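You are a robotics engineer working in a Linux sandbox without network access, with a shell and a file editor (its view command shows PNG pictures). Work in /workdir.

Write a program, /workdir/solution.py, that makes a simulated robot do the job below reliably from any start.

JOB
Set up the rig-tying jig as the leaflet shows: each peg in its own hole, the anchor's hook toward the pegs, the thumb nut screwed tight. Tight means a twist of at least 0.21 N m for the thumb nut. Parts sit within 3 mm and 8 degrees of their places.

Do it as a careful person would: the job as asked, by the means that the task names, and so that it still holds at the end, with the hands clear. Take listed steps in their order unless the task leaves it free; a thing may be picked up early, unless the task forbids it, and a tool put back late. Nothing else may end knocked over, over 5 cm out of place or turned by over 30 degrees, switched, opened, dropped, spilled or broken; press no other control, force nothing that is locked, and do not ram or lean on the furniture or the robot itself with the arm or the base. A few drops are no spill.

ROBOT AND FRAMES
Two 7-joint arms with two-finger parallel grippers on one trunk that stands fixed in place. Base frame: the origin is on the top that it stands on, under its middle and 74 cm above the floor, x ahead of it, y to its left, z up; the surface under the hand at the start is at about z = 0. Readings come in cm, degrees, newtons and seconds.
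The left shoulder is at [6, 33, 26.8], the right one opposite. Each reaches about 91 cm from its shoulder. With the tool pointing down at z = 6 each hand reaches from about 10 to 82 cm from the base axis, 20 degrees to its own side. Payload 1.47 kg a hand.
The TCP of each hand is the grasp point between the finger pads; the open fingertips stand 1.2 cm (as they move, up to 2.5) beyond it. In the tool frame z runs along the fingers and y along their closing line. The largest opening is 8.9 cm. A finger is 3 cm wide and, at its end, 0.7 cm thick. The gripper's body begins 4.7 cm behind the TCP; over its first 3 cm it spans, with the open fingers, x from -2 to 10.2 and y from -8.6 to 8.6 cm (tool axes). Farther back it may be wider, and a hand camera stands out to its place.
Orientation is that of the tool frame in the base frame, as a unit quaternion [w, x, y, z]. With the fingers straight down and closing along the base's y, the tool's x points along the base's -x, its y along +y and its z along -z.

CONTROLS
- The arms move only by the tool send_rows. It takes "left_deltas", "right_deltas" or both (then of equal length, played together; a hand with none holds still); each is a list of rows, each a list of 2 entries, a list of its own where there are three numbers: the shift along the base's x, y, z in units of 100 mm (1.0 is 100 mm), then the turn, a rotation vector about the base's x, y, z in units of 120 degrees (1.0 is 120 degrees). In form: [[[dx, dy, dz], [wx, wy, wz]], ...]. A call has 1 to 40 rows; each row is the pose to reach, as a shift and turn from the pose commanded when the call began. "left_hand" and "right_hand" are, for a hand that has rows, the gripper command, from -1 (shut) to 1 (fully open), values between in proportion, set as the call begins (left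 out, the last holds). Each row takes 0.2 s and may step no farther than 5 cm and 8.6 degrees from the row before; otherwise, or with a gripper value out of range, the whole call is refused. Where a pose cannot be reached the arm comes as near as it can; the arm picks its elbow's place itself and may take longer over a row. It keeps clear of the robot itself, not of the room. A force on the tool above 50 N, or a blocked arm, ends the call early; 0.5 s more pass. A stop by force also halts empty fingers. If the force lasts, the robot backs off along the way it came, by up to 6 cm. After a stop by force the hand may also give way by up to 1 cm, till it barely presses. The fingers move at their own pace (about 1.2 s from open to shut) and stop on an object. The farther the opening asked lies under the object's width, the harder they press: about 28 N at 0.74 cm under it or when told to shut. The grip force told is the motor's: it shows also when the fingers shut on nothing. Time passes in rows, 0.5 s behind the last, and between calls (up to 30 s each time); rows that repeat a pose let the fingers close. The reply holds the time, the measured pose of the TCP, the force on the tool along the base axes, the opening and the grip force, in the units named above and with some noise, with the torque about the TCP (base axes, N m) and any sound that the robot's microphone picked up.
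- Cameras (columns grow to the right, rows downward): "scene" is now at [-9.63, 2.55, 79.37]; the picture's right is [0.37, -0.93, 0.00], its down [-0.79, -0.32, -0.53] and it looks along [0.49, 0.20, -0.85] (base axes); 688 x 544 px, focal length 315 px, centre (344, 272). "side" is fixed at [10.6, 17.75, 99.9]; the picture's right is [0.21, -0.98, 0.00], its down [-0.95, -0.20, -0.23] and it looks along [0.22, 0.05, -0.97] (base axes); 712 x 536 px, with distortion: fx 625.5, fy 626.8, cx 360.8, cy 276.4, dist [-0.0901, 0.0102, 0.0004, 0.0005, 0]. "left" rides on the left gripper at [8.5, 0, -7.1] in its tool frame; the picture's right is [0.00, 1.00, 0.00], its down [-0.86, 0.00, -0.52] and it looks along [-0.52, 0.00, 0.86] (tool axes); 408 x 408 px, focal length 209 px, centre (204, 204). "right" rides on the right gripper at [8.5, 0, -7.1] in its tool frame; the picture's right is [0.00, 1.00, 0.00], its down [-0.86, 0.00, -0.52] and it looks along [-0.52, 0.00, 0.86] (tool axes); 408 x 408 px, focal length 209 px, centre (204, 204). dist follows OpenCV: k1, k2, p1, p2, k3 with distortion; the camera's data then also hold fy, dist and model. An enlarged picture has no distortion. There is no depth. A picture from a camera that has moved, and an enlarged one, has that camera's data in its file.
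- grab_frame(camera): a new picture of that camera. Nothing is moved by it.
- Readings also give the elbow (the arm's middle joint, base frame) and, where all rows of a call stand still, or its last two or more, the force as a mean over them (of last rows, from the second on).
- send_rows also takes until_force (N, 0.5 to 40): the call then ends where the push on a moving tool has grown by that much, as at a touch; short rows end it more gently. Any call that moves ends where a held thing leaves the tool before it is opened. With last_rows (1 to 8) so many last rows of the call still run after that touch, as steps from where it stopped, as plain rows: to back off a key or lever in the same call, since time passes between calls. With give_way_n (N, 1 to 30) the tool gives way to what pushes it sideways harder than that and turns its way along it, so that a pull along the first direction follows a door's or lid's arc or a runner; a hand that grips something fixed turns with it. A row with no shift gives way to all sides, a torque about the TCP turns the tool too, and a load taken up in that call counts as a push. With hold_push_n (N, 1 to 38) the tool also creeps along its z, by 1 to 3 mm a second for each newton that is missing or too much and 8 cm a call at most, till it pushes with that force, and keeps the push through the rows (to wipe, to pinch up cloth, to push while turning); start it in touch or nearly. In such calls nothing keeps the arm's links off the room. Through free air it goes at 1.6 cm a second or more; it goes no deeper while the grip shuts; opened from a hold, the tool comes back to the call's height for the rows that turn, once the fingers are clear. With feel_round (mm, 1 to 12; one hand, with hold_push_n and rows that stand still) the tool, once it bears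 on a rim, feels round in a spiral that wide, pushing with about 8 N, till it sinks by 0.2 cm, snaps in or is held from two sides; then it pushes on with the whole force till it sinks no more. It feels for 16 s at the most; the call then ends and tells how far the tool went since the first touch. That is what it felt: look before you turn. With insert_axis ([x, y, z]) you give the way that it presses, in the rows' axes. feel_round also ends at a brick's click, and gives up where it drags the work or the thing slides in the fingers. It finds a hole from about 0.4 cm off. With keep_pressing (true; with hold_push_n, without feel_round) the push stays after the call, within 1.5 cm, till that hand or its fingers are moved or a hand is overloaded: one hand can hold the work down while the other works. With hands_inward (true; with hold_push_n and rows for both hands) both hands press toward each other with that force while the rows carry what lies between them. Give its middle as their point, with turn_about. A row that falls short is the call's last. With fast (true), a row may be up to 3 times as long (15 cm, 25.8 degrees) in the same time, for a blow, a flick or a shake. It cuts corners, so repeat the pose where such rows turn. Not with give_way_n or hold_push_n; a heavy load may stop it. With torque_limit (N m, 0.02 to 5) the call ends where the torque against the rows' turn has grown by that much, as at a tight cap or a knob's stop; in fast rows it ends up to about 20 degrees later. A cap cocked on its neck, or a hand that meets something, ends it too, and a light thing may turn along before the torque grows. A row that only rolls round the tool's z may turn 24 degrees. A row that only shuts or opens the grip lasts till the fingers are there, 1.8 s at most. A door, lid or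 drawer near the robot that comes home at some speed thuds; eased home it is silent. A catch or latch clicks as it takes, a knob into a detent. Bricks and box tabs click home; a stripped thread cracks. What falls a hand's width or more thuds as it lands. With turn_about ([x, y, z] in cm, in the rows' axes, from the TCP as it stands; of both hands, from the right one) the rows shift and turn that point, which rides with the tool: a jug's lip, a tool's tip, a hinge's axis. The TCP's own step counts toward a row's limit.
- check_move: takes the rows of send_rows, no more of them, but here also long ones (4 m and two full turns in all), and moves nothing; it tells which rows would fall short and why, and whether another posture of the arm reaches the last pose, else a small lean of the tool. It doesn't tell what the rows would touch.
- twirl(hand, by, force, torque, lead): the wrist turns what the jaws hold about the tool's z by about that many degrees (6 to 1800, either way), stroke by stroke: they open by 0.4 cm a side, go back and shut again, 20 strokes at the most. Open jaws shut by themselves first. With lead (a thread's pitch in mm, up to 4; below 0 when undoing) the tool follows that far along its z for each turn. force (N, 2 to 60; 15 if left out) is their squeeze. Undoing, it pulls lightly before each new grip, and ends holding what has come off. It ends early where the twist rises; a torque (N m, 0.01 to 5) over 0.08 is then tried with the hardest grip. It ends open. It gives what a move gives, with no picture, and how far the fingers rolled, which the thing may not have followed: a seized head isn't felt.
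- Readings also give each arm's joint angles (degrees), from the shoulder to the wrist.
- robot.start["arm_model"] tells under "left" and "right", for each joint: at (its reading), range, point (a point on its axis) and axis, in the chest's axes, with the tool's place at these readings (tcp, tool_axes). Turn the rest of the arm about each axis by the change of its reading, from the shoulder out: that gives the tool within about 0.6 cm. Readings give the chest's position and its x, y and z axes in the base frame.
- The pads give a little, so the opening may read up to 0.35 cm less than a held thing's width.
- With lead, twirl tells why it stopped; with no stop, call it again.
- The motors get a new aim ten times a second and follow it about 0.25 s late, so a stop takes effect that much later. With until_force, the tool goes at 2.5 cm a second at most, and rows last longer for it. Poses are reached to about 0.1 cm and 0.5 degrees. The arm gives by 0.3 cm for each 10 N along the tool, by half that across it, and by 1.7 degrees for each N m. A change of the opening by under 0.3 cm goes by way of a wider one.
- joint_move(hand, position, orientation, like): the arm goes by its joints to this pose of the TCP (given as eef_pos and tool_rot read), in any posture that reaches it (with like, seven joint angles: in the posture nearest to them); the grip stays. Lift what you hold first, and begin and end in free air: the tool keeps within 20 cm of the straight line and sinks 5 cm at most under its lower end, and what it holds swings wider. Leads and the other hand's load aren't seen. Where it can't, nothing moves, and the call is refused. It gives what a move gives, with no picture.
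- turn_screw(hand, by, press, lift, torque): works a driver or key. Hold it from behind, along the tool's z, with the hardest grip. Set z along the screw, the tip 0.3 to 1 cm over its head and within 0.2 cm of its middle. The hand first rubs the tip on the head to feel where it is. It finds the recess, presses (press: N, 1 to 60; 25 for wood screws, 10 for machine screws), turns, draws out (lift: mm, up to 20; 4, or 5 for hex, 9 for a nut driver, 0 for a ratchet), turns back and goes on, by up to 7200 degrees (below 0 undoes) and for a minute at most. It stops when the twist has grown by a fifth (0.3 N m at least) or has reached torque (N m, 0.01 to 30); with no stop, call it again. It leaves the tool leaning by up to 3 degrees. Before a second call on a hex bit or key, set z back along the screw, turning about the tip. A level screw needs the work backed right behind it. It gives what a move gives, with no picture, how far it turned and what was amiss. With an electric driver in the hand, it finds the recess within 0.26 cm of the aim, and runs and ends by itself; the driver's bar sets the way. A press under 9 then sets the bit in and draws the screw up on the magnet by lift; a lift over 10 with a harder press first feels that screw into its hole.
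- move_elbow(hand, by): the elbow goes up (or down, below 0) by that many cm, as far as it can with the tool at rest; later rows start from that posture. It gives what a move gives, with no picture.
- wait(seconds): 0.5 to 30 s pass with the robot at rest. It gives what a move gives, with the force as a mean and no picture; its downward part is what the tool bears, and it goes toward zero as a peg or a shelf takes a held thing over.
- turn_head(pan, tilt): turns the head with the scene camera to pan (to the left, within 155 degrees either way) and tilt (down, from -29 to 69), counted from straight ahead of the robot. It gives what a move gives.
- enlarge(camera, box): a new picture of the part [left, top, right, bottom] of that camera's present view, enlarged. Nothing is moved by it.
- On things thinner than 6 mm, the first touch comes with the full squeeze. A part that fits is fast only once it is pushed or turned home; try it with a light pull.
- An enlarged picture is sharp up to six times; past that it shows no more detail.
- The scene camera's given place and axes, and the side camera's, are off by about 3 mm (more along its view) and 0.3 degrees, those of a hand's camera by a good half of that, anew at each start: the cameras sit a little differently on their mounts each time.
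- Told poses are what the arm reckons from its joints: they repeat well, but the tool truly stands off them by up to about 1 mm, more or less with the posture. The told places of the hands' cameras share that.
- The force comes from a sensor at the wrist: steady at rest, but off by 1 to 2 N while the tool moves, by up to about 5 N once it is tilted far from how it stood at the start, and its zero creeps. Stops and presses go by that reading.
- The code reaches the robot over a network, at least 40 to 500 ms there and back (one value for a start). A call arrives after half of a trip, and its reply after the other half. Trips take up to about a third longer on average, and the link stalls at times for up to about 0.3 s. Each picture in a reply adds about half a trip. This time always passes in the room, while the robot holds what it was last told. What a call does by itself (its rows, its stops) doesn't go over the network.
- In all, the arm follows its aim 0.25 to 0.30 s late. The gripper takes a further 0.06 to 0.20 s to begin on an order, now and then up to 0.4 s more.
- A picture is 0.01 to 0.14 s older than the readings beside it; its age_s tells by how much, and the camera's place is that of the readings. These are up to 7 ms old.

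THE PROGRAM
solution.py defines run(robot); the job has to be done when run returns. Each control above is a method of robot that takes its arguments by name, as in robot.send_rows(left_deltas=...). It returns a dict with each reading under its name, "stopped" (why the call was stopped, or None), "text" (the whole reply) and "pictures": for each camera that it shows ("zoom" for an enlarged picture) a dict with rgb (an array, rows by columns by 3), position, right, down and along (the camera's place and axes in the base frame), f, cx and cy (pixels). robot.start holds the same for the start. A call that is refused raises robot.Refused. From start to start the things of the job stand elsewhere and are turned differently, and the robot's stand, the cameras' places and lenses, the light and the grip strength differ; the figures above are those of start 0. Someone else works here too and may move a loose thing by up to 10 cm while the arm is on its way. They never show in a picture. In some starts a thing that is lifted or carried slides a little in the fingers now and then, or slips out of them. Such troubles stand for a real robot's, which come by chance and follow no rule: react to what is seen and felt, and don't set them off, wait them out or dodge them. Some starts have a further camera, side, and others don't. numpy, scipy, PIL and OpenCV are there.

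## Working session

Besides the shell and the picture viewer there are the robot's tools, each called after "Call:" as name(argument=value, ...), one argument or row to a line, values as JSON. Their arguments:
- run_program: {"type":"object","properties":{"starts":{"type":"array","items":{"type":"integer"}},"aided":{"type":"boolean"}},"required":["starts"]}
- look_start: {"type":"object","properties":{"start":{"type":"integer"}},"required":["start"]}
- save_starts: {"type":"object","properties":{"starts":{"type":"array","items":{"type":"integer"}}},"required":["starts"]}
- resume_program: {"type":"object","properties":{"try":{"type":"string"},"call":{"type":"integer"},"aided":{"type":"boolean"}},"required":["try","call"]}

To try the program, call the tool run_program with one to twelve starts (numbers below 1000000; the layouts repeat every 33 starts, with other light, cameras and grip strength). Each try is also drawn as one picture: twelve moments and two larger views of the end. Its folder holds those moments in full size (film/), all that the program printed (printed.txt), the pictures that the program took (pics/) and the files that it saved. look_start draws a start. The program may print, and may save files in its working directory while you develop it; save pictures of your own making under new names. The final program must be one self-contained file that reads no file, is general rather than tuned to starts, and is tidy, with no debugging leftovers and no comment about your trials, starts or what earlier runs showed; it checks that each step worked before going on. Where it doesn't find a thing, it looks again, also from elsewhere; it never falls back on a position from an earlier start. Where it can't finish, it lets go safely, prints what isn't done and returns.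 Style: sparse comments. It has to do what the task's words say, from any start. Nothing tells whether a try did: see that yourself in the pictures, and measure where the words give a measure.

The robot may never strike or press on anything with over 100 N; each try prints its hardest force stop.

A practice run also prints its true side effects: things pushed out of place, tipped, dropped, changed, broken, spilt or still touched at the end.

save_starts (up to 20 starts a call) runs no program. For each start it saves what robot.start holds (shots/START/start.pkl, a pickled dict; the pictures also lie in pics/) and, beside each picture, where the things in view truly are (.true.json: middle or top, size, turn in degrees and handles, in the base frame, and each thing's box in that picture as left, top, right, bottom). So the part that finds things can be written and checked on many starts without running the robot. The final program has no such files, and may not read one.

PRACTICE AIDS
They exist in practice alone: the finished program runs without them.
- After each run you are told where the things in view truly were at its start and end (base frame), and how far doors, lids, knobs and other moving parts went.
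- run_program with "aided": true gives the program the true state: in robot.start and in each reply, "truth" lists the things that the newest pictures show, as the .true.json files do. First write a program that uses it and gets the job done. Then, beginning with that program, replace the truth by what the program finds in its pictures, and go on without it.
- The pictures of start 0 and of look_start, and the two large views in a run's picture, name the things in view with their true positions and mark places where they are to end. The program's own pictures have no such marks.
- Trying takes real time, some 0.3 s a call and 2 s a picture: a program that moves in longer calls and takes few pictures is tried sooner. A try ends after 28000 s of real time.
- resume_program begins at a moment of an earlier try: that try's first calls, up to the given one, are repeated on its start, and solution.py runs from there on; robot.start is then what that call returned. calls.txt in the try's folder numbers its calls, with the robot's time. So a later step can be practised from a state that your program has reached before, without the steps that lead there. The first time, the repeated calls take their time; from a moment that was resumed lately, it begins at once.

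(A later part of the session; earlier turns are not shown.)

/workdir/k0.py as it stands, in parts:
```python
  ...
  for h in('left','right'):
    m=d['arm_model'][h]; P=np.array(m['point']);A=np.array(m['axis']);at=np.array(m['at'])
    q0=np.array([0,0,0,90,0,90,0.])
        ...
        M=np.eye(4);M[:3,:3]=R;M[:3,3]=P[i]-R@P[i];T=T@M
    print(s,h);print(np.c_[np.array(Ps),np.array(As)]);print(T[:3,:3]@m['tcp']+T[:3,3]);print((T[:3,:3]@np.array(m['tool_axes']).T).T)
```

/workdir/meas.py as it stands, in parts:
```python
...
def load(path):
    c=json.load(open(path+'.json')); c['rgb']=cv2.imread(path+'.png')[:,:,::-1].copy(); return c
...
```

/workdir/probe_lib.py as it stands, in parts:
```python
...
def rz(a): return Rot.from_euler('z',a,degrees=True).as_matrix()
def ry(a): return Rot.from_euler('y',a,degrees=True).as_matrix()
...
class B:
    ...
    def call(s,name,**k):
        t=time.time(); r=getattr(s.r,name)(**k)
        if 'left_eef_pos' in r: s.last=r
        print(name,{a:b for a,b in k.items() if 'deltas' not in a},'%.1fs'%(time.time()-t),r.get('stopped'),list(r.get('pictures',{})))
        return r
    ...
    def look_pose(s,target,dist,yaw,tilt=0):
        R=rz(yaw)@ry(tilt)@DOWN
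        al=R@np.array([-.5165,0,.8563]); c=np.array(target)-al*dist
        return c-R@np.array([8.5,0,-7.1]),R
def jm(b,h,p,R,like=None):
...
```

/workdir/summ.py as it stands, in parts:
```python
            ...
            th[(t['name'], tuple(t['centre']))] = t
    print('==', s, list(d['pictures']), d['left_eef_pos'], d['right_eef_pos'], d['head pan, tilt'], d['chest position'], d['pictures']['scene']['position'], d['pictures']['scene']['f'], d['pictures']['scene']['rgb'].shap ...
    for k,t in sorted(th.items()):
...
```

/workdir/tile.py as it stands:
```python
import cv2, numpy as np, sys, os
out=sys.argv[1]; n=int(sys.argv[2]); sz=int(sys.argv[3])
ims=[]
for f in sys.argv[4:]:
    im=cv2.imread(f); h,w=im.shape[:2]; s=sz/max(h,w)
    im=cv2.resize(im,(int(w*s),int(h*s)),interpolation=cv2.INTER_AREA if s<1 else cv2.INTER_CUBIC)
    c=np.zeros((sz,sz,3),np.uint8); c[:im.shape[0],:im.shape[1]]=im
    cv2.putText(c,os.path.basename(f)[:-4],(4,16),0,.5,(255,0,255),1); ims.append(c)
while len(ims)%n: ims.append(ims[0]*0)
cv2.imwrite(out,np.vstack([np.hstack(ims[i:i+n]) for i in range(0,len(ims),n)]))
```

```bash
cd /workdir; mkdir -p src; cat > src/a_base.py <<'E'
"""Sets up the rig-tying jig after its leaflet. Lengths in cm, angles in degrees, poses as 4x4 matrices."""
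import itertools
from types import SimpleNamespace

import cv2
import numpy as np
from scipy.optimize import least_squares
from scipy.spatial.transform import Rotation

X, Y, Z = np.eye(3)
HANDS = ("left", "right")


class Trouble(Exception):
    """A step did not work out; it may be tried again."""


# ---------------------------------------------------------------- geometry

def unit(v):
    return v / np.maximum(np.linalg.norm(v, axis=-1, keepdims=True), 1e-12)


def shift(x=0.0, y=0.0, z=0.0):
    pose = np.eye(4)
    pose[:3, 3] = x, y, z
    return pose


def turn(axis, angle, about=(0.0, 0.0, 0.0)):
    """Turn(s) about a line; angle may be an array."""
    a = np.radians(np.asarray(angle, float))[..., None, None]
    k = np.cross(np.eye(3), axis)
    rot = np.eye(3) + np.sin(a) * k + (1 - np.cos(a)) * (k @ k)
    pose = np.zeros(rot.shape[:-2] + (4, 4))
    pose[..., :3, :3], pose[..., :3, 3], pose[..., 3, 3] = rot, about - rot @ about, 1
    return pose


def frame(point, z, x):
    """The pose at point with this z axis and its x axis as near to x as can be."""
    z = unit(np.asarray(z, float))
    y = unit(np.cross(z, x))
    pose = np.eye(4)
    pose[:3] = np.column_stack([np.cross(y, z), y, z, point])
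    return pose


def nudge(pose, step, about):
    """Shifts a pose by step[:3] and turns it about a point by the vector step[3:] (radians)."""
    move = np.eye(4)
    move[:3, :3] = Rotation.from_rotvec(step[3:6]).as_matrix()
    move[:3, 3] = about - move[:3, :3] @ about + step[:3]
    return move @ pose


def carry(pose, points):
    return np.asarray(points) @ np.swapaxes(pose[..., :3, :3], -1, -2) + (
        pose[..., None, :3, 3] if np.ndim(points) > 1 else pose[..., :3, 3])


def inverse(pose):
    return np.linalg.inv(pose)


def angle_between(a, b):
    return np.degrees(np.arccos(np.clip(np.sum(unit(a) * unit(b), -1), -1, 1)))


def turn_between(a, b):
    return Rotation.from_matrix(b[:3, :3] @ a[:3, :3].T).as_rotvec(degrees=True)


def heading(v):
    return np.degrees(np.arctan2(v[..., 1], v[..., 0]))


def wrap(angle, period=360.0):
    return (angle + period / 2) % period - period / 2


def balls(start, end, radius, count):
    return np.column_stack([np.linspace(start, end, count), np.full(count, radius)])


DOWN = turn(Y, 180)
E
cat > src/b_arm.py <<'E'
# ---------------------------------------------------------------- the robot's body

HOME = np.array([0.0, 0, 0, 90, 0, 90, 0])
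# Balls (x, y, z, radius) round the right arm's links in the posture HOME, from its shoulder.
LINK_BALLS = (
    np.vstack([balls([0, 0, -24], [0, 0, -12], 4.8, 5), [[0, 0, -29.5, 7.0]]]),
    np.vstack([balls([0, 1.5, -8], [0, 4.5, 0], 4.6, 3), [[0, 0.5, 0, 4.7]]]),
    np.vstack([balls([0, -3, 0], [0, -7.5, 0], 4.7, 2), balls([0, -7.5, 4], [0, -6, 10], 4.3, 2),
               balls([0, -2.5, 13], [0, 0, 19], 4.6, 2)]),
    np.vstack([balls([1, -1, 23], [5.2, -3.5, 29.3], 4.4, 3), [[5.2, 0.5, 29.3, 4.3]]]),
    np.vstack([[[5.2, 5, 29.3, 4.3]], balls([9, 5, 32], [14, 3, 36], 4.2, 2), balls([17, 0.5, 37], [22, 0, 37], 4.2, 2)]),
    np.vstack([[[26, 0.5, 37, 4.2]], balls([30, 4, 37], [39.5, 6, 37], 3.5, 3)]),
    np.vstack([[[39.5, 0, 37, 3.9], [43, 0, 37, 4.3]], balls([47.1, 0, 38.5], [47.1, 0, 32], 4.1, 3)]),
)
MAST = np.vstack([[[0, 0, 0, 5.2], [0, 0, 4, 4.5], [2, 0, 9, 3.5]], balls([-2, 0, 9], [-8, 0, 75], 3.0, 18)])
# Coarse balls round the hand, in the tool frame.
HAND_BALLS = np.vstack([
    [[0, 0, -16.5, 4.1], [8.9, 0, -8.2, 2.4], [5.5, 0, -10.5, 1.5], [-4.5, 0, -10, 2.7]],
    balls([0, -2, -12.5], [0, 2, -12.5], 3.8, 2), balls([0, -2.8, -7.8], [0, 2.8, -7.8], 3.6, 3),
    balls([0, -5.8, -5], [0, 5.8, -5], 1.7, 2), balls([0, -2.6, -2.5], [0, 2.6, -2.5], 2.0, 2),
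    balls([0, -1.6, 0.9], [0, 1.6, 0.9], 1.9, 2)])
FULL_OPENING = 8.9
LENS = np.array([8.5, 0.0, -7.1])
LENS_AXES = np.array([[0, 1, 0], [-0.856, 0, -0.517], [-0.517, 0, 0.856]])


def finger_tip(opening):
    """How far the fingertips stand beyond the TCP; the fingers swing on links 5.5 cm long."""
    return np.sqrt(5.5 ** 2 - (opening / 2 - 0.85) ** 2) - 2.96


def hand_points(opening):
    """Fine balls round the hand at this opening, in the tool frame; the fingers' come first."""
    tip, inner = finger_tip(opening), opening / 2
    finger = [[x, inner + 0.35, tip - z, 0.35] for x in np.linspace(-1.25, 1.25, 5) for z in (0.35, 1, 1.8, 2.7, 3.6)]
    finger += [[x, inner + 0.9, tip - z, 0.45] for x in (-0.4, 0.4) for z in (1.2, 2, 3, 4)]
    finger += [[x, inner + 1.1, tip - 4.6, 0.7] for x in (-0.8, 0.8)]
    finger += [[0, inner + 1.1 + y, tip - 4.6 - z, 0.9] for y, z in ((1, 1), (2.2, 2), (3.3, 2.8))]
    finger = np.array(finger)
    body = [[x, y, -5.9, 1.2] for x in (-1.5, 1.5) for y in np.linspace(-4.2, 4.2, 5)]
    body += [[x, y, z, 0.5] for x, z in ((7.6, -7.9), (9.4, -7.2), (10.2, -8.6)) for y in (-0.9, 0.9)]
    body += [[-5.2, y, z, 0.5] for y in (-1.4, 1.4) for z in (-8.7, -11.4)]
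    return np.vstack([finger, finger * [1, -1, 1, 1], body, HAND_BALLS[[0, 2, 4, 5, 6, 7, 8]]])


def ball_gap(a, b):
    """Least gap between the sets of balls a (..., n, 4) and b (..., m, 4)."""
    apart = np.linalg.norm(a[..., :, None, :3] - b[..., None, :, :3], axis=-1)
    return (apart - a[..., :, None, 3] - b[..., None, :, 3]).min((-1, -2))


def carry_balls(pose, group):
    centres = carry(pose, group[:, :3])
    return np.concatenate([centres, np.broadcast_to(group[:, 3:], centres.shape[:-1] + (1,))], -1)


class Arm:
    """Kinematics and shape of one arm."""

    def __init__(self, start, hand):
        model = start["arm_model"][hand]
        self.range = np.array(model["range"])
        self.axis = unit(np.array(model["axis"]))
        self.point = np.array(model["point"]) + start["chest position"]
        tool = frame(np.add(model["tcp"], start["chest position"]), model["tool_axes"][2], model["tool_axes"][0])
        links = self.links(2 * HOME - model["at"])
        self.axis = np.array([link[:3, :3] @ a for link, a in zip(links, self.axis)])
        self.point = np.array([carry(link, p) for link, p in zip(links, self.point)])
        self.tool = links[7] @ tool
        self.shoulder = self.point[1]
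        self.side = 1 if hand == "right" else -1
        self.shape = [group * [1, self.side, 1, 1] + np.append(self.shoulder, 0) for group in LINK_BALLS]
        self.shape.append(carry_balls(self.tool, HAND_BALLS))

    def links(self, joints):
        moved = [np.broadcast_to(np.eye(4), np.shape(joints)[:-1] + (4, 4))]
        for i in range(7):
            moved.append(moved[-1] @ turn(self.axis[i], joints[..., i] - HOME[i], self.point[i]))
        return moved

    def pose(self, joints):
        return self.links(joints)[7] @ self.tool

    def body(self, joints):
        return [carry_balls(link, group) for link, group in zip(self.links(joints), self.shape)]

    def slack(self, joints):
        return np.minimum(joints - self.range[:, 0], self.range[:, 1] - joints).min(-1)

    def postures(self, pose, rolls=np.arange(-168.0, 169, 6)):
        """All joint angles that give this tool pose, at these angles of the last joint."""
        sixth = pose @ inverse(self.tool) @ turn(self.axis[6], -rolls, self.point[6])
        wrist = carry(sixth, self.point[5]) - self.shoulder
        upper, fore = (self.point[3] - self.shoulder)[::2], (self.point[5] - self.point[3])[::2]
        a, b = np.linalg.norm(upper), np.linalg.norm(fore)
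        bend = (np.sum(wrist ** 2, -1) - a * a - b * b) / (2 * a * b)
        elbow = np.degrees(np.arccos(np.clip(bend, -1, 1)) - np.arccos(upper @ fore / a / b))
        fourth = turn(self.axis[3], elbow, self.point[3])
        reach, along = unit(carry(fourth, self.point[5]) - self.shoulder), unit(wrist)
        forearm = fourth[:, :3, :3] @ X
        c = np.sum(forearm * reach, -1)
        normal = unit(forearm - c[:, None] * reach)
        hinge = sixth[:, :3, :3] @ Y
        lean = np.sum(hinge * along, -1)
        first = unit(hinge - lean[:, None] * along)
        swivel = -c * lean / np.sqrt(np.maximum((1 - c * c) * (1 - lean * lean), 1e-12))
        valid = (np.abs(bend) < 1) & (np.abs(swivel) < 1)
        found = []
        for way, flip in itertools.product((1, -1), repeat=2):
            n = swivel[:, None] * first + way * np.sqrt(np.maximum(1 - swivel ** 2, 0))[:, None] * np.cross(along, first)
            third = np.stack([along, n, np.cross(along, n)], -1) @ np.stack([reach, normal, np.cross(reach, normal)], -2)
            rest = np.swapaxes(third @ fourth[:, :3, :3], 1, 2) @ sixth[:, :3, :3]
            joints = np.degrees(np.column_stack([
                self.side * np.arctan2(flip * third[:, 1, 2], flip * third[:, 0, 2]),
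                flip * np.arccos(np.clip(third[:, 2, 2], -1, 1)),
                self.side * np.arctan2(flip * third[:, 2, 1], -flip * third[:, 2, 0]), np.radians(elbow),
                self.side * np.arctan2(rest[:, 2, 1], rest[:, 1, 1]), np.arctan2(rest[:, 0, 2], rest[:, 0, 0]),
                np.radians(rolls)])) + HOME * [1, 1, 1, 1, 1, 1, 0]
            joints[:, 5] = wrap(joints[:, 5])
            found.append(joints[valid & (self.slack(joints) > 0)])
        return np.vstack(found)

    def own_gap(self, body):
        trunk = np.concatenate(body[:3], -2)
        gaps = [ball_gap(np.concatenate(body[5:], -2), trunk), ball_gap(np.concatenate(body[6:], -2), body[3]),
                ball_gap(body[7], body[4]), ball_gap(np.concatenate(body[3:5], -2), np.concatenate(body[:2], -2)),
                ball_gap(body[7][..., 1:, :], body[5]) + 1.5, ball_gap(body[2][..., 2:, :], body[0]) + 1.5]
        return np.min(gaps, 0)
E
cat > t_arm.py <<'E'
exec(open('src/a_base.py').read()+open('src/b_arm.py').read())
import pickle, time, json
from meas import load
np.set_printoptions(precision=3,suppress=True,linewidth=150)
d=pickle.load(open('shots/6/start.pkl','rb'))
arms={h:Arm(d,h) for h in HANDS}
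for h in HANDS:
    a=arms[h]; q=np.array(d[h+'_joint angles']); T=a.pose(q); print(T[:3,3],d[h+'_eef_pos'])
    t=time.time(); Q=a.postures(T); print(len(Q),time.time()-t, np.abs(a.pose(Q)-T).max(), a.own_gap(a.body(q)))
def draw(c,qs):
    im=cv2.resize(c['rgb'][:,:,::-1],None,fx=2,fy=2,interpolation=cv2.INTER_CUBIC)
    cols=[(0,0,255),(0,200,0),(255,0,0),(0,200,255),(255,0,255),(255,255,0),(0,100,255),(0,0,200),(0,255,0)]
    for h,q in qs.items():
        for g,col in zip(arms[h].body(np.array(q,float))+[MAST],cols):
            for b in g:
                p=b[:3]-c['position']; z=p@c['along']
                if z<5: continue
                n=unit(p); e1=unit(np.cross(n,[.3,.5,.8])); e2=np.cross(n,e1); t=np.linspace(0,6.283,40)[:,None]
                P=p+b[3]*(np.cos(t)*e1+np.sin(t)*e2); zz=P@c['along']
                if zz.min()<1: continue
                uv=np.c_[c['cx']+c['f']*(P@c['right'])/zz,c['cy']+c['f']*(P@c['down'])/zz]*2
                cv2.polylines(im,[uv.astype('i4')],True,col,1,cv2.LINE_AA)
    return im
import glob
fs=sorted(f[:-4] for f in glob.glob('runs/006_start6/pics/*.png') if '000_' not in f); print(fs)
q1=[-83.5, 0.0, -6.5, 90.0, -0.1, 90.0, 0.0]; q2=[-31.4, 0.1, 31.5, 89.8, -0.2, 90.1, -0.1]
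for i,f in enumerate(fs):
    cv2.imwrite(f'v/o{i}.png',draw(load(f),{'left':q1 if i<5 else q2}))
E
python3 t_arm.py; python3 tile.py v/a.png 3 680 v/o1.png v/o2.png v/o3.png v/o4.png v/o6.png v/o7.png v/o9.png v/o0.png v/o5.png
```

```text
[36.379 14.487 35.15 ] [36.38, 14.52, 35.1]
77 0.0009236335754394531 0.01026624366858897 9.776604652655891
[ 43.347 -16.167  28.947] [43.36, -16.19, 28.93]
67 0.000736236572265625 0.011801167880477692 9.751804174855817
['runs/006_start6/pics/002_side', 'runs/006_start6/pics/005_scene', 'runs/006_start6/pics/008_right', 'runs/006_start6/pics/010_right', 'runs/006_start6/pics/013_right', 'runs/006_start6/pics/017_side', 'runs/006_start6/pics/019_scene', 'runs/006_start6/pics/022_right', 'runs/006_start6/pics/024_right', 'runs/006_start6/pics/026_right']
```

View /workdir/v/a.png

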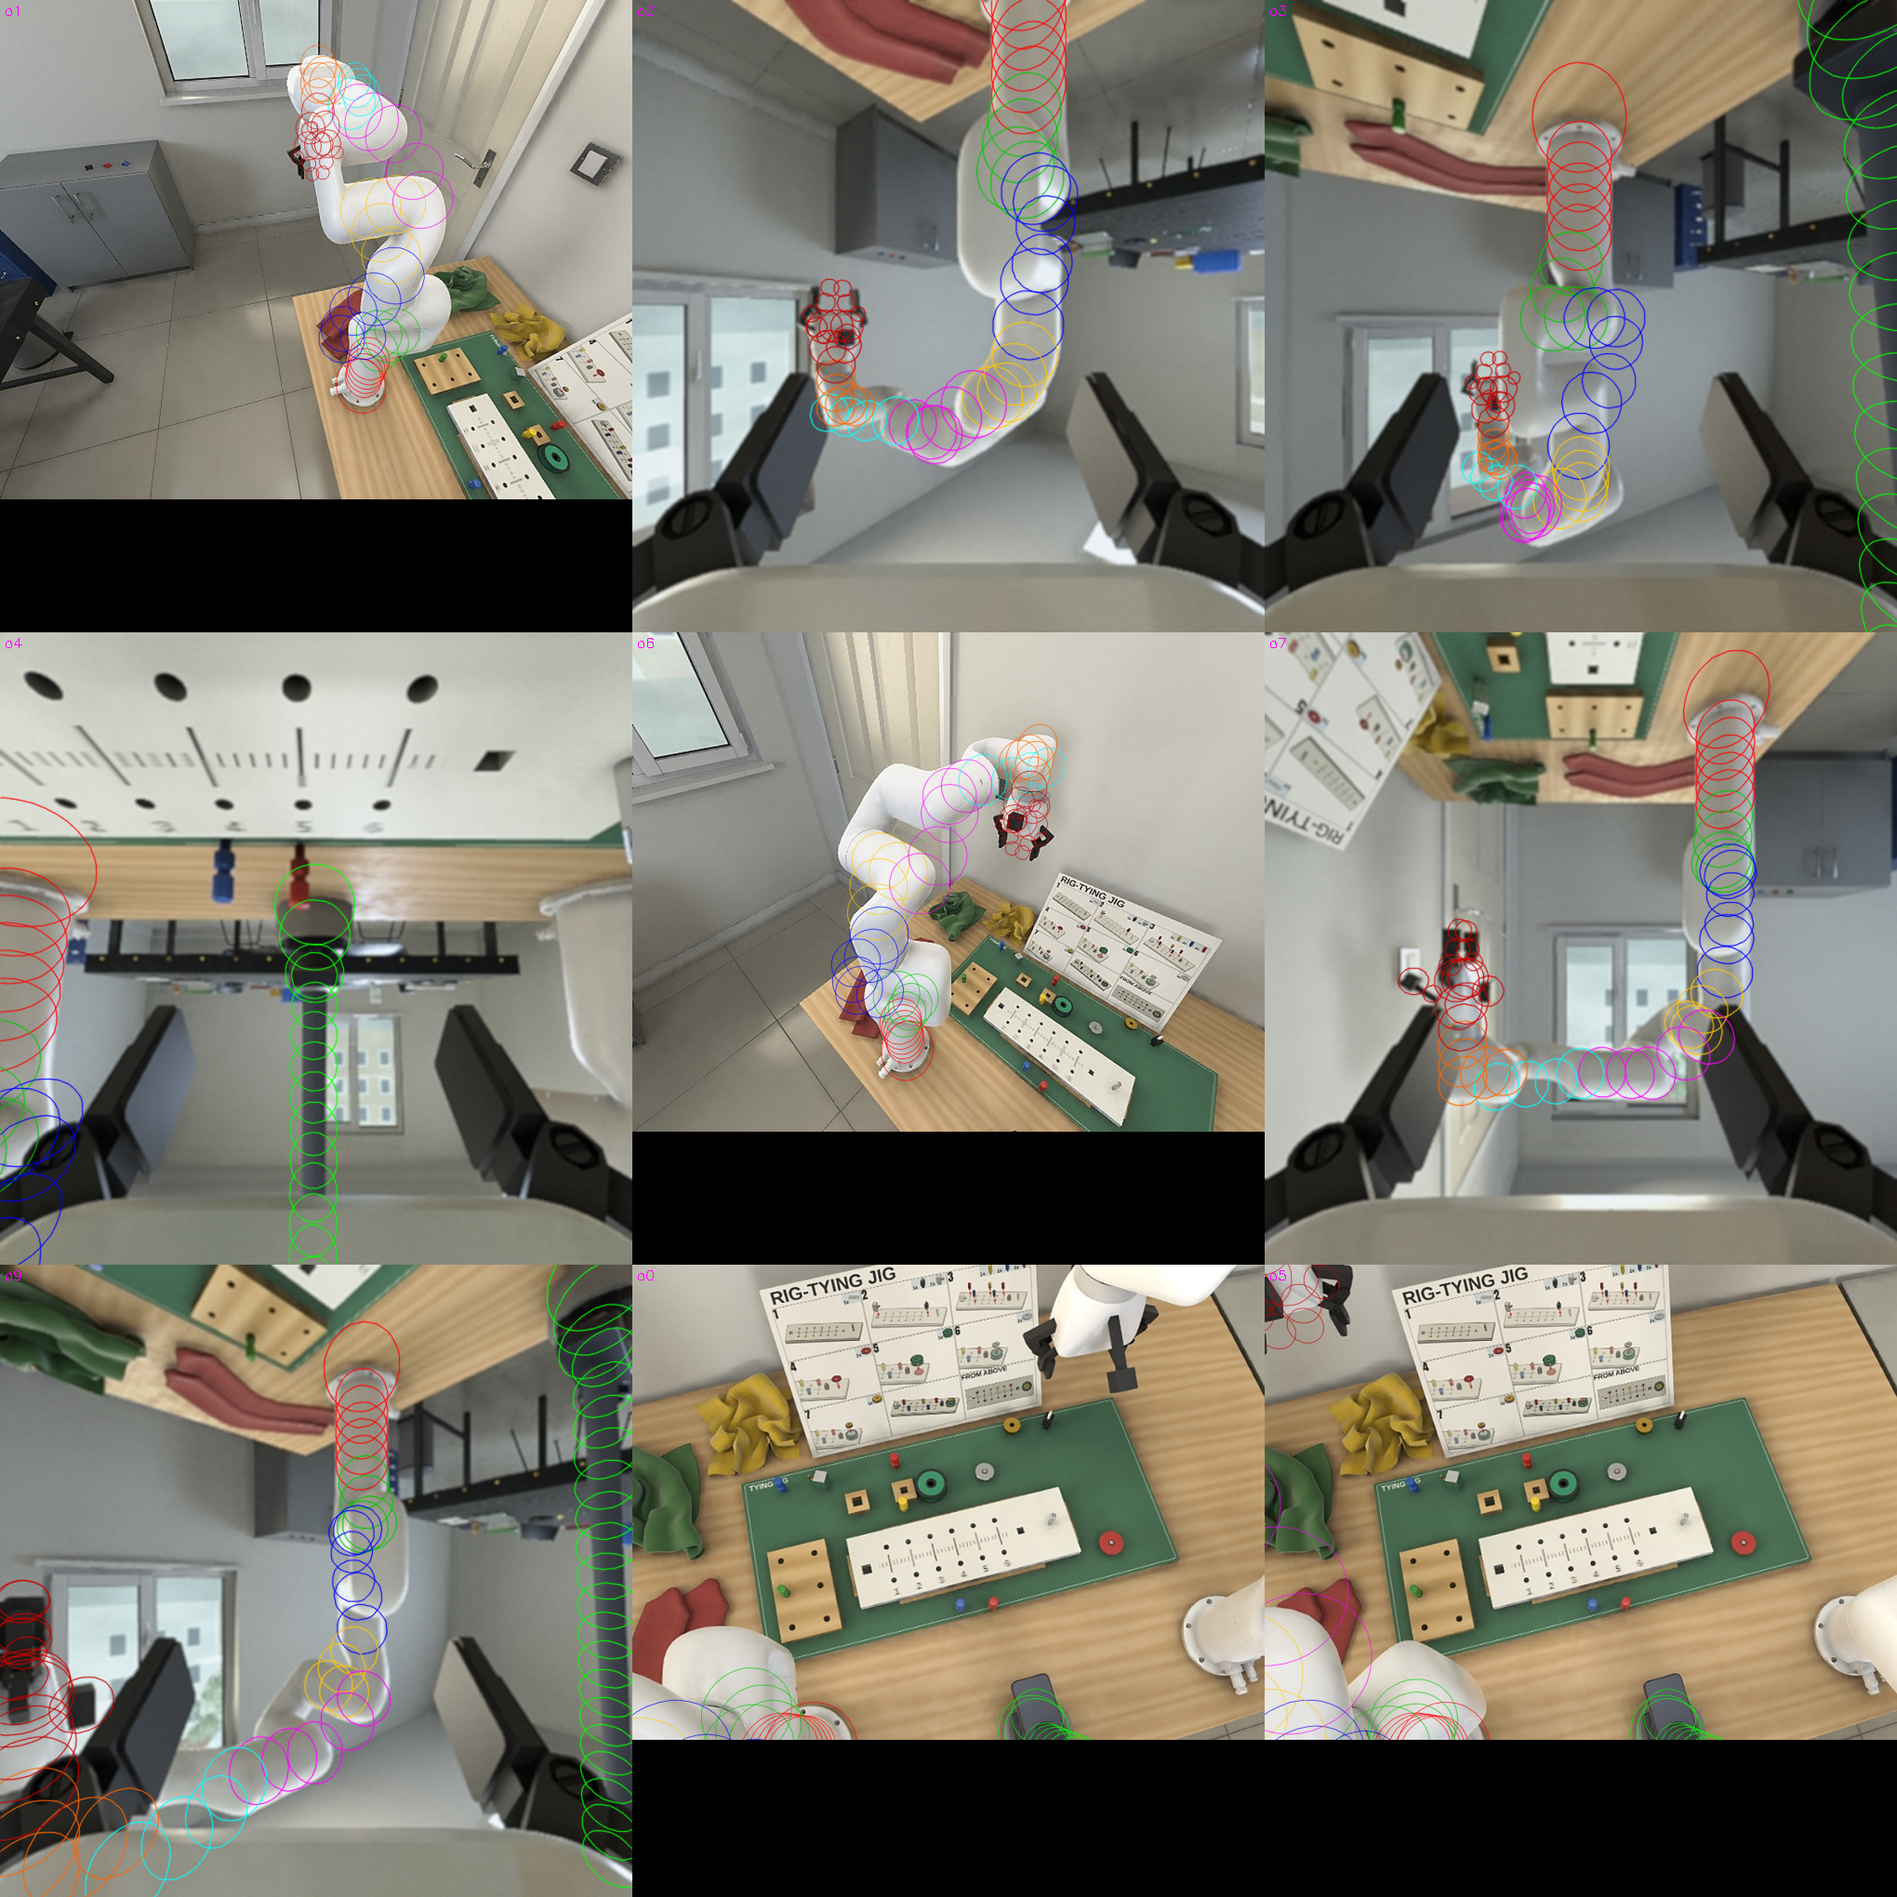

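```bash
cd /workdir; python3 - <<'E'
s=open('src/b_arm.py').read()
a=s.index('LINK_BALLS = ('); b=s.index('# Coarse balls')
s=s[:a]+'''LINK_BALLS = (
    np.vstack([balls([0, 0, -24], [0, 0, -12], 4.7, 5), [[0, 0, -29.5, 7.0]]]),
    np.vstack([balls([0, -1, -8], [0, -2.5, 0], 4.8, 3), [[0, 2.5, 0, 4.8]]]),
    np.vstack([balls([0, 6, 0], [0, 10, 0], 4.9, 2), balls([0, 10, 4], [0, 10, 12], 4.7, 3),
               balls([0, 5, 12.5], [0, 0, 12.5], 4.8, 2), [[0, 0, 17, 4.7]]]),
    np.vstack([balls([0.5, 0.5, 21.5], [5.2, 3, 29.3], 4.6, 3), [[5.2, -1.5, 29.3, 4.5]]]),
    np.vstack([balls([5.2, -6.5, 29.3], [13, -7, 37], 4.4, 3), balls([15, -3, 37], [17, 0, 37], 4.4, 2),
               [[22, 0, 37, 4.3]]]),
    np.vstack([balls([26, 0, 37], [29, 0, 37], 4.3, 2), balls([31, -5, 37], [39.5, -7, 37], 3.6, 3)]),
    np.vstack([[[39.5, -1, 37, 3.9], [43, 0, 37, 4.3]], balls([47.1, 0, 38.5], [47.1, 0, 32], 4.1, 3)]),
)
MAST = np.vstack([[[0, 0, 0, 5.2], [0, 0, 4, 4.5], [4, 0, 9, 3.2]], balls([-1, 0, 9], [-8, 0, 75], 3.0, 18)])
'''+s[b:]
open('src/b_arm.py','w').write(s)
E
python3 t_arm.py >/dev/null; python3 - <<'E'
import cv2,numpy as np
def cr(f,x0,y0,x1,y1):
    im=cv2.imread(f)[y0:y1,x0:x1]; s=900/im.shape[0]; return cv2.resize(im,None,fx=s,fy=s,interpolation=cv2.INTER_CUBIC)[:900]
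a=np.hstack([cr('v/o1.png',560,60,1060,940),cr('v/o2.png',180,0,640,640),cr('v/o3.png',220,60,540,720)])
b=np.hstack([cr('v/o6.png',400,160,980,1000),cr('v/o7.png',160,20,660,660),cr('v/o9.png',100,60,600,816)])
w=max(a.shape[1],b.shape[1]); p=lambda m:np.pad(m,((0,0),(0,w-m.shape[1]),(0,0)))
cv2.imwrite('v/a.png',np.vstack([p(a),p(b)]))
E
```

```text
(no output)
```

View /workdir/v/a.png

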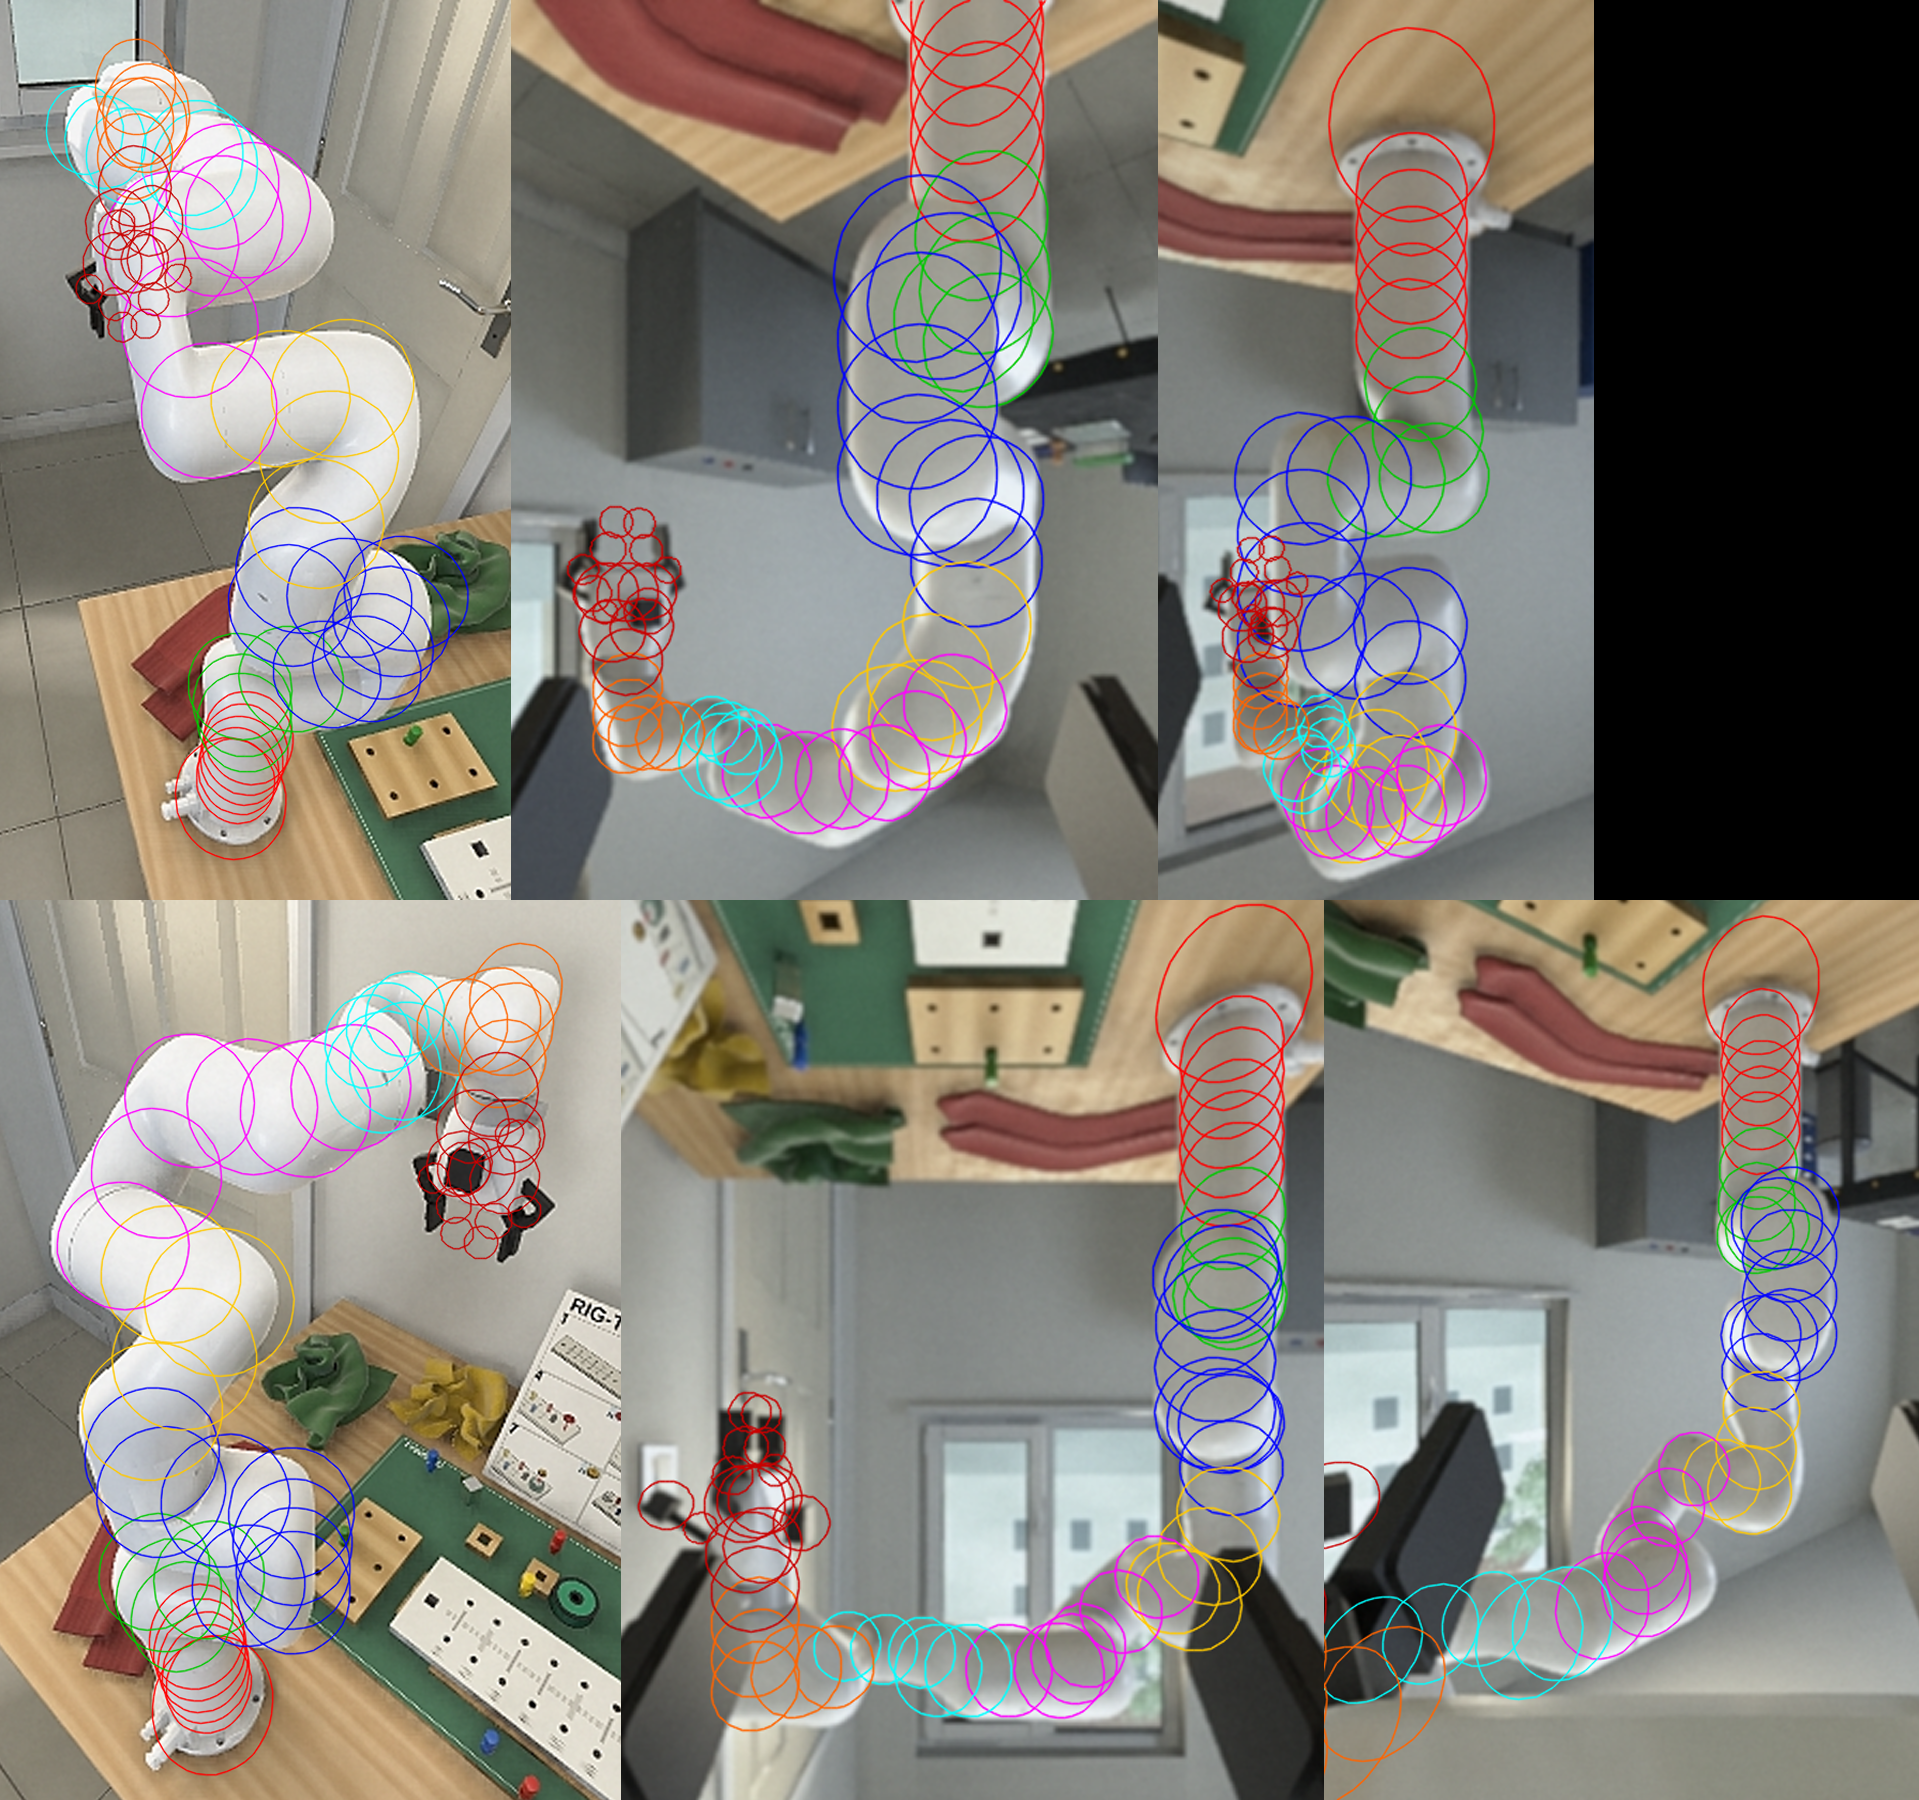

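```bash
cd /workdir; sed -i 's/balls(\[0, 6, 0\], \[0, 10, 0\], 4.9, 2), balls(\[0, 10, 4\], \[0, 10, 12\], 4.7, 3)/balls([0, 5, 0], [0, 8.5, 0], 4.9, 2), balls([0, 8.5, 4], [0, 8.5, 12], 4.7, 3)/; s/balls(\[15, -3, 37\], \[17, 0, 37\], 4.4, 2)/balls([14.5, -3, 37], [16, 1.5, 37], 4.5, 2)/' src/b_arm.py
cat > t_park.py <<'E'
exec(open('src/a_base.py').read()+open('src/b_arm.py').read())
import pickle
np.set_printoptions(precision=1,suppress=True,linewidth=150)
d=pickle.load(open('shots/6/start.pkl','rb'))
a=Arm(d,'left')
for p,yaw in (([0,72,30],90),([0,72,30],0),([5,70,32],45),([10,72,32],45)):
    T=shift(*p)@turn(Z,yaw)@DOWN
    Q=a.postures(T); g=a.own_gap(a.body(Q))
    print(p,yaw)
    for q,x in zip(Q,g):
        if 60<q[0]<140 and a.slack(q)>10 and x>4: print(q,round(x,1), a.links(q)[3][:3]@np.append(a.point[3],1))
E
python3 t_park.py
```

```text
[0, 72, 30] 90
[ 133.5  -29.7  102.3   90.3 -150.8  -83.7  -36. ] 5.6 [12.9 47.8 51.7]
[ 129.5  -24.4  112.2   89.6 -157.3  -81.4  -30. ] 6.1 [11.1 46.8 52.7]
[ 122.4  -19.7  125.    89.  -163.7  -79.8  -24. ] 6.4 [ 9.2 46.1 53.4]
[135.4 -96.8  39.3 112.9  73.2 139.  108. ] 6.7 [24.7 56.2 27.4]
[0, 72, 30] 0
[ 133.5  -29.7  102.3   90.3 -150.9  -83.7 -126. ] 5.6 [12.9 47.8 51.7]
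[ 129.5  -24.4  112.2   89.6 -157.3  -81.4 -120. ] 6.1 [11.1 46.8 52.7]
[ 122.3  -19.7  125.    89.  -163.7  -79.8 -114. ] 6.4 [ 9.2 46.1 53.4]
[115.9  19.3 150.2 121.8  -9.8  75.3  90. ] 9.2 [ 1.3 29.3 56. ]
[132.8  23.8 136.8 121.4 -16.5  76.9  96. ] 9.3 [-2.3 29.4 55.2]
[135.4 -96.8  39.3 112.9  73.2 138.9  18. ] 6.8 [24.7 56.2 27.4]
[5, 70, 32] 45
[  63.9   22.9 -159.9  122.8    7.8   78.9  126. ] 9.9 [10.6 27.7 55.7]
[122.1  24.4 152.8 122.7 -11.1  79.5 144. ] 10.0 [-0.2 27.6 55.4]
[136.9  28.6 141.9 122.3 -17.4  81.3 150. ] 9.9 [-3.8 28.3 54.5]
[ 128.8 -103.    25.2  111.9   73.9  154.5   60. ] 4.1 [22.8 57.5 24.8]
[10, 72, 32] 45
[ 137.   -19.3  124.5   86.2 -164.1  -82.9  -54. ] 5.8 [12.2 44.7 53.5]
[  61.4   19.8 -151.   119.     9.7   78.6  132. ] 10.0 [10.9 29.3 55.9]
[131.3  20.  150.2 119.  -10.   78.7 150. ] 9.9 [ 0.2 30.4 55.9]
```

```bash
cd /workdir; cat src/a_base.py src/b_arm.py probe_lib.py | sed 's/^DOWN=np.diag.*/D3=np.diag([-1.,1,-1])/; s/ry(tilt)@DOWN/ry(tilt)@D3/' > solution.py; cat >> solution.py <<'E'
def run(robot):
    np.set_printoptions(precision=1,suppress=True,linewidth=150)
    b=B(robot); arms={h:Arm(robot.start,h) for h in HANDS}
    def J(h): return np.array(b.last[h+'_joint angles'])
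    def gaps(h):
        o='left' if h=='right' else 'right'
        B_=arms[h].body(J(h)); O=np.vstack(arms[o].body(J(o)))
        al=np.vstack(B_[1:])
        print('GAPS own %.1f other %.1f mast %.1f'%(arms[h].own_gap(B_),ball_gap(al,O),ball_gap(al,MAST)),J(h),b.pose(h)[0])
    def goq(h,q):
        T=arms[h].pose(np.array(q,float)); r=jm(b,h,T[:3,3],T[:3,:3],like=q); print('  want',np.array(q)); gaps(h)
    def go(h,p,R):
        T=np.eye(4);T[:3,:3]=R;T[:3,3]=p;Q=arms[h].postures(T)
        c=np.abs(Q-[30,0,0,120,0,60,0])@[.3,.3,1,0,1,0,.2]-10*np.minimum(arms[h].own_gap(arms[h].body(Q)),6)
        goq(h,Q[c.argmin()])
    def push(h,p):
        p0=b.pose(h)[0]; b.cmd[h]=b.pose(h)
        r=b.move(h,p,step=1.5,until_force=5); print(r['text'].split('\nt:')[0][:300] if not r['text'].startswith('t:') else [l for l in r['text'].split('\n') if 'short' in l]); gaps(h); b.cmd[h]=b.pose(h); b.move(h,p0)
    P=[70,-15,-160,105,0,60,0]
    goq('left',P)
    b.move('right',b.pose('right')[0],grip=-.4)
    go('right',[22,22,10],rz(150)@D3); push('right',[9,30,10])
    go('right',[22,22,10],rz(60)@D3); push('right',[9,30,10])
    go('right',[24,38,8],rz(140)@ry(-35)@D3); push('right',[9,38,8])
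    go('right',[22,-3,10],rz(180)@D3); push('right',[3,0,10])
    go('right',[22,-3,10],rz(0)@D3); push('right',[3,0,10])
    goq('right',P)
    b.call('grab_frame',camera='scene')
    b.move('left',b.pose('left')[0],grip=-.4)
    for yaw,t in((180,0),(90,0),(180,-35),(0,35),(180,-55)):
        go('left',[30,33,10],rz(yaw)@ry(t)@D3); push('left',[10,33,10])
E
```

```text
(no output)
```

Call:
run_program(
  starts=[6],
  aided=true,
)

```text
start 6: the program ran to its end; ended at 131 s after 35 calls; force stops 0; side effects: none; picture: runs/007_start6/film.png
truly, at the start (base frame, cm): red peg middle [47.2, 10.3, 3.5], turned 56.0 degrees; blue peg middle [47.8, 29.8, 3.5], turned -47.0 degrees; yellow peg middle [39.2, 10.7, 3.5], turned 16.0 degrees; blue peg middle [20.8, 6.0, 3.5], turned 149.0 degrees; red peg middle [19.7, 1.1, 3.5], turned -57.0 degrees; hook anchor middle [47.2, 23.5, 3.4], turned 65.0 degrees; line guide middle [48.2, -17.1, 3.8], turned -128.0 degrees; felt pad middle [24.7, -20.5, 2.3], turned -90.0 degrees; leader spool middle [41.9, 5.4, 2.3], turned 89.0 degrees; brake disc middle [42.2, -4.0, 2.2], turned -90.0 degrees; thumb nut middle [49.4, -11.0, 2.0], turned -63.0 degrees; jig leaflet middle [62.7, 3.0, 13.3], turned -90.0 degrees; jig base middle [30.2, 3.0, 4.2], turned -90.0 degrees; jig kit board middle [35.2, 3.0, 1.3], turned -90.0 degrees; green peg middle [29.7, 32.0, 3.6], turned -90.0 degrees
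truly, at the end (base frame, cm): red peg middle [47.2, 10.3, 3.5], turned 56.0 degrees; blue peg middle [47.8, 29.8, 3.5], turned -47.0 degrees; yellow peg middle [39.2, 10.7, 3.5], turned 16.0 degrees; blue peg middle [20.8, 6.0, 3.5], turned 149.0 degrees; red peg middle [19.7, 1.1, 3.5], turned -57.0 degrees; hook anchor middle [47.2, 23.5, 3.4], turned 65.0 degrees; line guide middle [48.2, -17.1, 3.8], turned -128.0 degrees; felt pad middle [24.7, -20.5, 2.3], turned -90.0 degrees; leader spool middle [41.9, 5.4, 2.3], turned 89.0 degrees; brake disc middle [42.2, -4.0, 2.2], turned -90.0 degrees; thumb nut middle [49.4, -11.0, 2.0], turned -63.0 degrees; green peg middle [29.7, 32.0, 3.6], turned -90.0 degrees; red boot sock middle [17.7, 48.1, 0.3], its own corners (two of the hem, then the upper outer ends) [[35.8, 43.8, 0.6], [18.3, 56.5, 0.1], [-1.8, 46.6, 0.2], [2.0, 40.0, 0.6]], the middle of its top edge [20.5, 47.0, 0.2], 100% lying open; red boot sock middle [17.7, 54.4, 0.5], its own corners (two of the hem, then the upper outer ends) [[35.7, 50.1, 0.8], [18.3, 62.8, 0.3], [-1.6, 52.8, 0.3], [2.0, 46.5, 1.2]], the middle of its top edge [20.5, 53.3, 0.6], 100% lying open; jig kit board middle [35.2, 3.0, 1.3], turned -90.0 degrees; green bait towel middle [51.9, 53.0, 1.6], its own corners [[40.9, 44.5, 1.2], [62.0, 45.3, 0.3], [59.9, 63.2, 0.6], [43.4, 59.9, 3.9]], 37% lying open
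  0.3] [30. 33. 10.]
send_rows {'until_force': 5} 7.9s None []
    [ 6.9 -0.  -0. ] [-0.1, -29.4, 0.4, 167.6, 0.0, 76.8, 0.0]
["left hand out of reach, approached as far as the arm can: row 10 (row 10: the arm would meet the robot's body; short by 1.3 cm and 0.0 degrees)"]
GAPS own 3.9 other 44.5 mast 17.1 [ -0.1 -29.4   0.4 167.6   0.   76.8   0. ] [16.9 33.  10. ]
send_rows {} 3.2s None []
    [0.1 0.  0. ] [-0.2, -1.6, 0.3, 142.4, -0.1, 74.2, 0.1]
joint_move {'hand': 'left', 'position': [29.99303128484009, 33.00343519648732, 9.99839807763965], 'orientation': [-0.30072632746005007, -1.716225642136148e-05, 0.9537104775463525, 2.6384767407413044e-05], 'like': [83.4254083319702, -14.600649182195713, -82.92633069404413, 142.43381092325833, -11.797472725948554, 75.51983091193631, -168.0]} 5.9s None []
    [-0.  0.  0.] [83.7, -14.7, -83.2, 142.3, -11.8, 75.7, -168.2] 110.7
  want [  83.4  -14.6  -82.9  142.4  -11.8   75.5 -168. ]
GAPS own 9.1 other 51.5 mast 24.2 [  83.7  -14.7  -83.2  142.3  -11.8   75.7 -168.2] [30. 33. 10.]
send_rows {'until_force': 5} 10.2s None []
    [ 7.  -0.  -0.1] [50.0, -45.4, -55.3, 165.8, -26.3, 84.5, -151.7]
["left hand out of reach, approached as far as the arm can: row 10 (row 10: the arm would meet the robot's body; short by 1.3 cm and 0.0 degrees)"]
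GAPS own 0.0 other 47.0 mast 19.8 [  50.   -45.4  -55.3  165.8  -26.3   84.5 -151.7] [17.  33.   9.9]
send_rows {} 3.7s None []
    [0.1 0.1 0. ] [86.5, -23.8, -85.6, 141.7, -18.9, 78.1, -160.8]
joint_move {'hand': 'left', 'position': [30.00000099738108, 32.999867879451486, 10.000000006549072], 'orientation': [4.161710114377536e-06, 0.887010833991845, -1.8942236446157078e-06, -0.4617486116494385], 'like': [-0.0007340090918977904, 16.504487440930337, 0.009852141136130307, 127.26569432424103, -0.0011863246639835406, 91.2380174694481, 0.0]} 5.8s None []
    [-0. -0.  0.] [0.6, 16.2, -0.5, 127.5, 0.1, 91.1, -0.1] 123.0
  want [ -0.   16.5   0.  127.3  -0.   91.2   0. ]
GAPS own 9.3 other 44.5 mast 18.2 [  0.6  16.2  -0.5 127.5   0.1  91.1  -0.1] [30. 33. 10.]
send_rows {'until_force': 5} 9.8s None []
    [ 6.6 -0.  -0. ] [0.6, -4.3, -0.5, 155.1, 0.0, 84.4, 0.0]
["left hand out of reach, approached as far as the arm can: row 10 (row 10: the arm would meet the robot's body; short by 0.9 cm and 0.0 degrees)"]
GAPS own 3.4 other 44.5 mast 18.2 [  0.6  -4.3  -0.5 155.1   0.   84.4   0. ] [16.6 33.  10. ]
send_rows {} 3.0s None []
    [0.1 0.1 0. ] [0.5, 16.7, -0.6, 127.0, 0.1, 91.6, -0.2]
```

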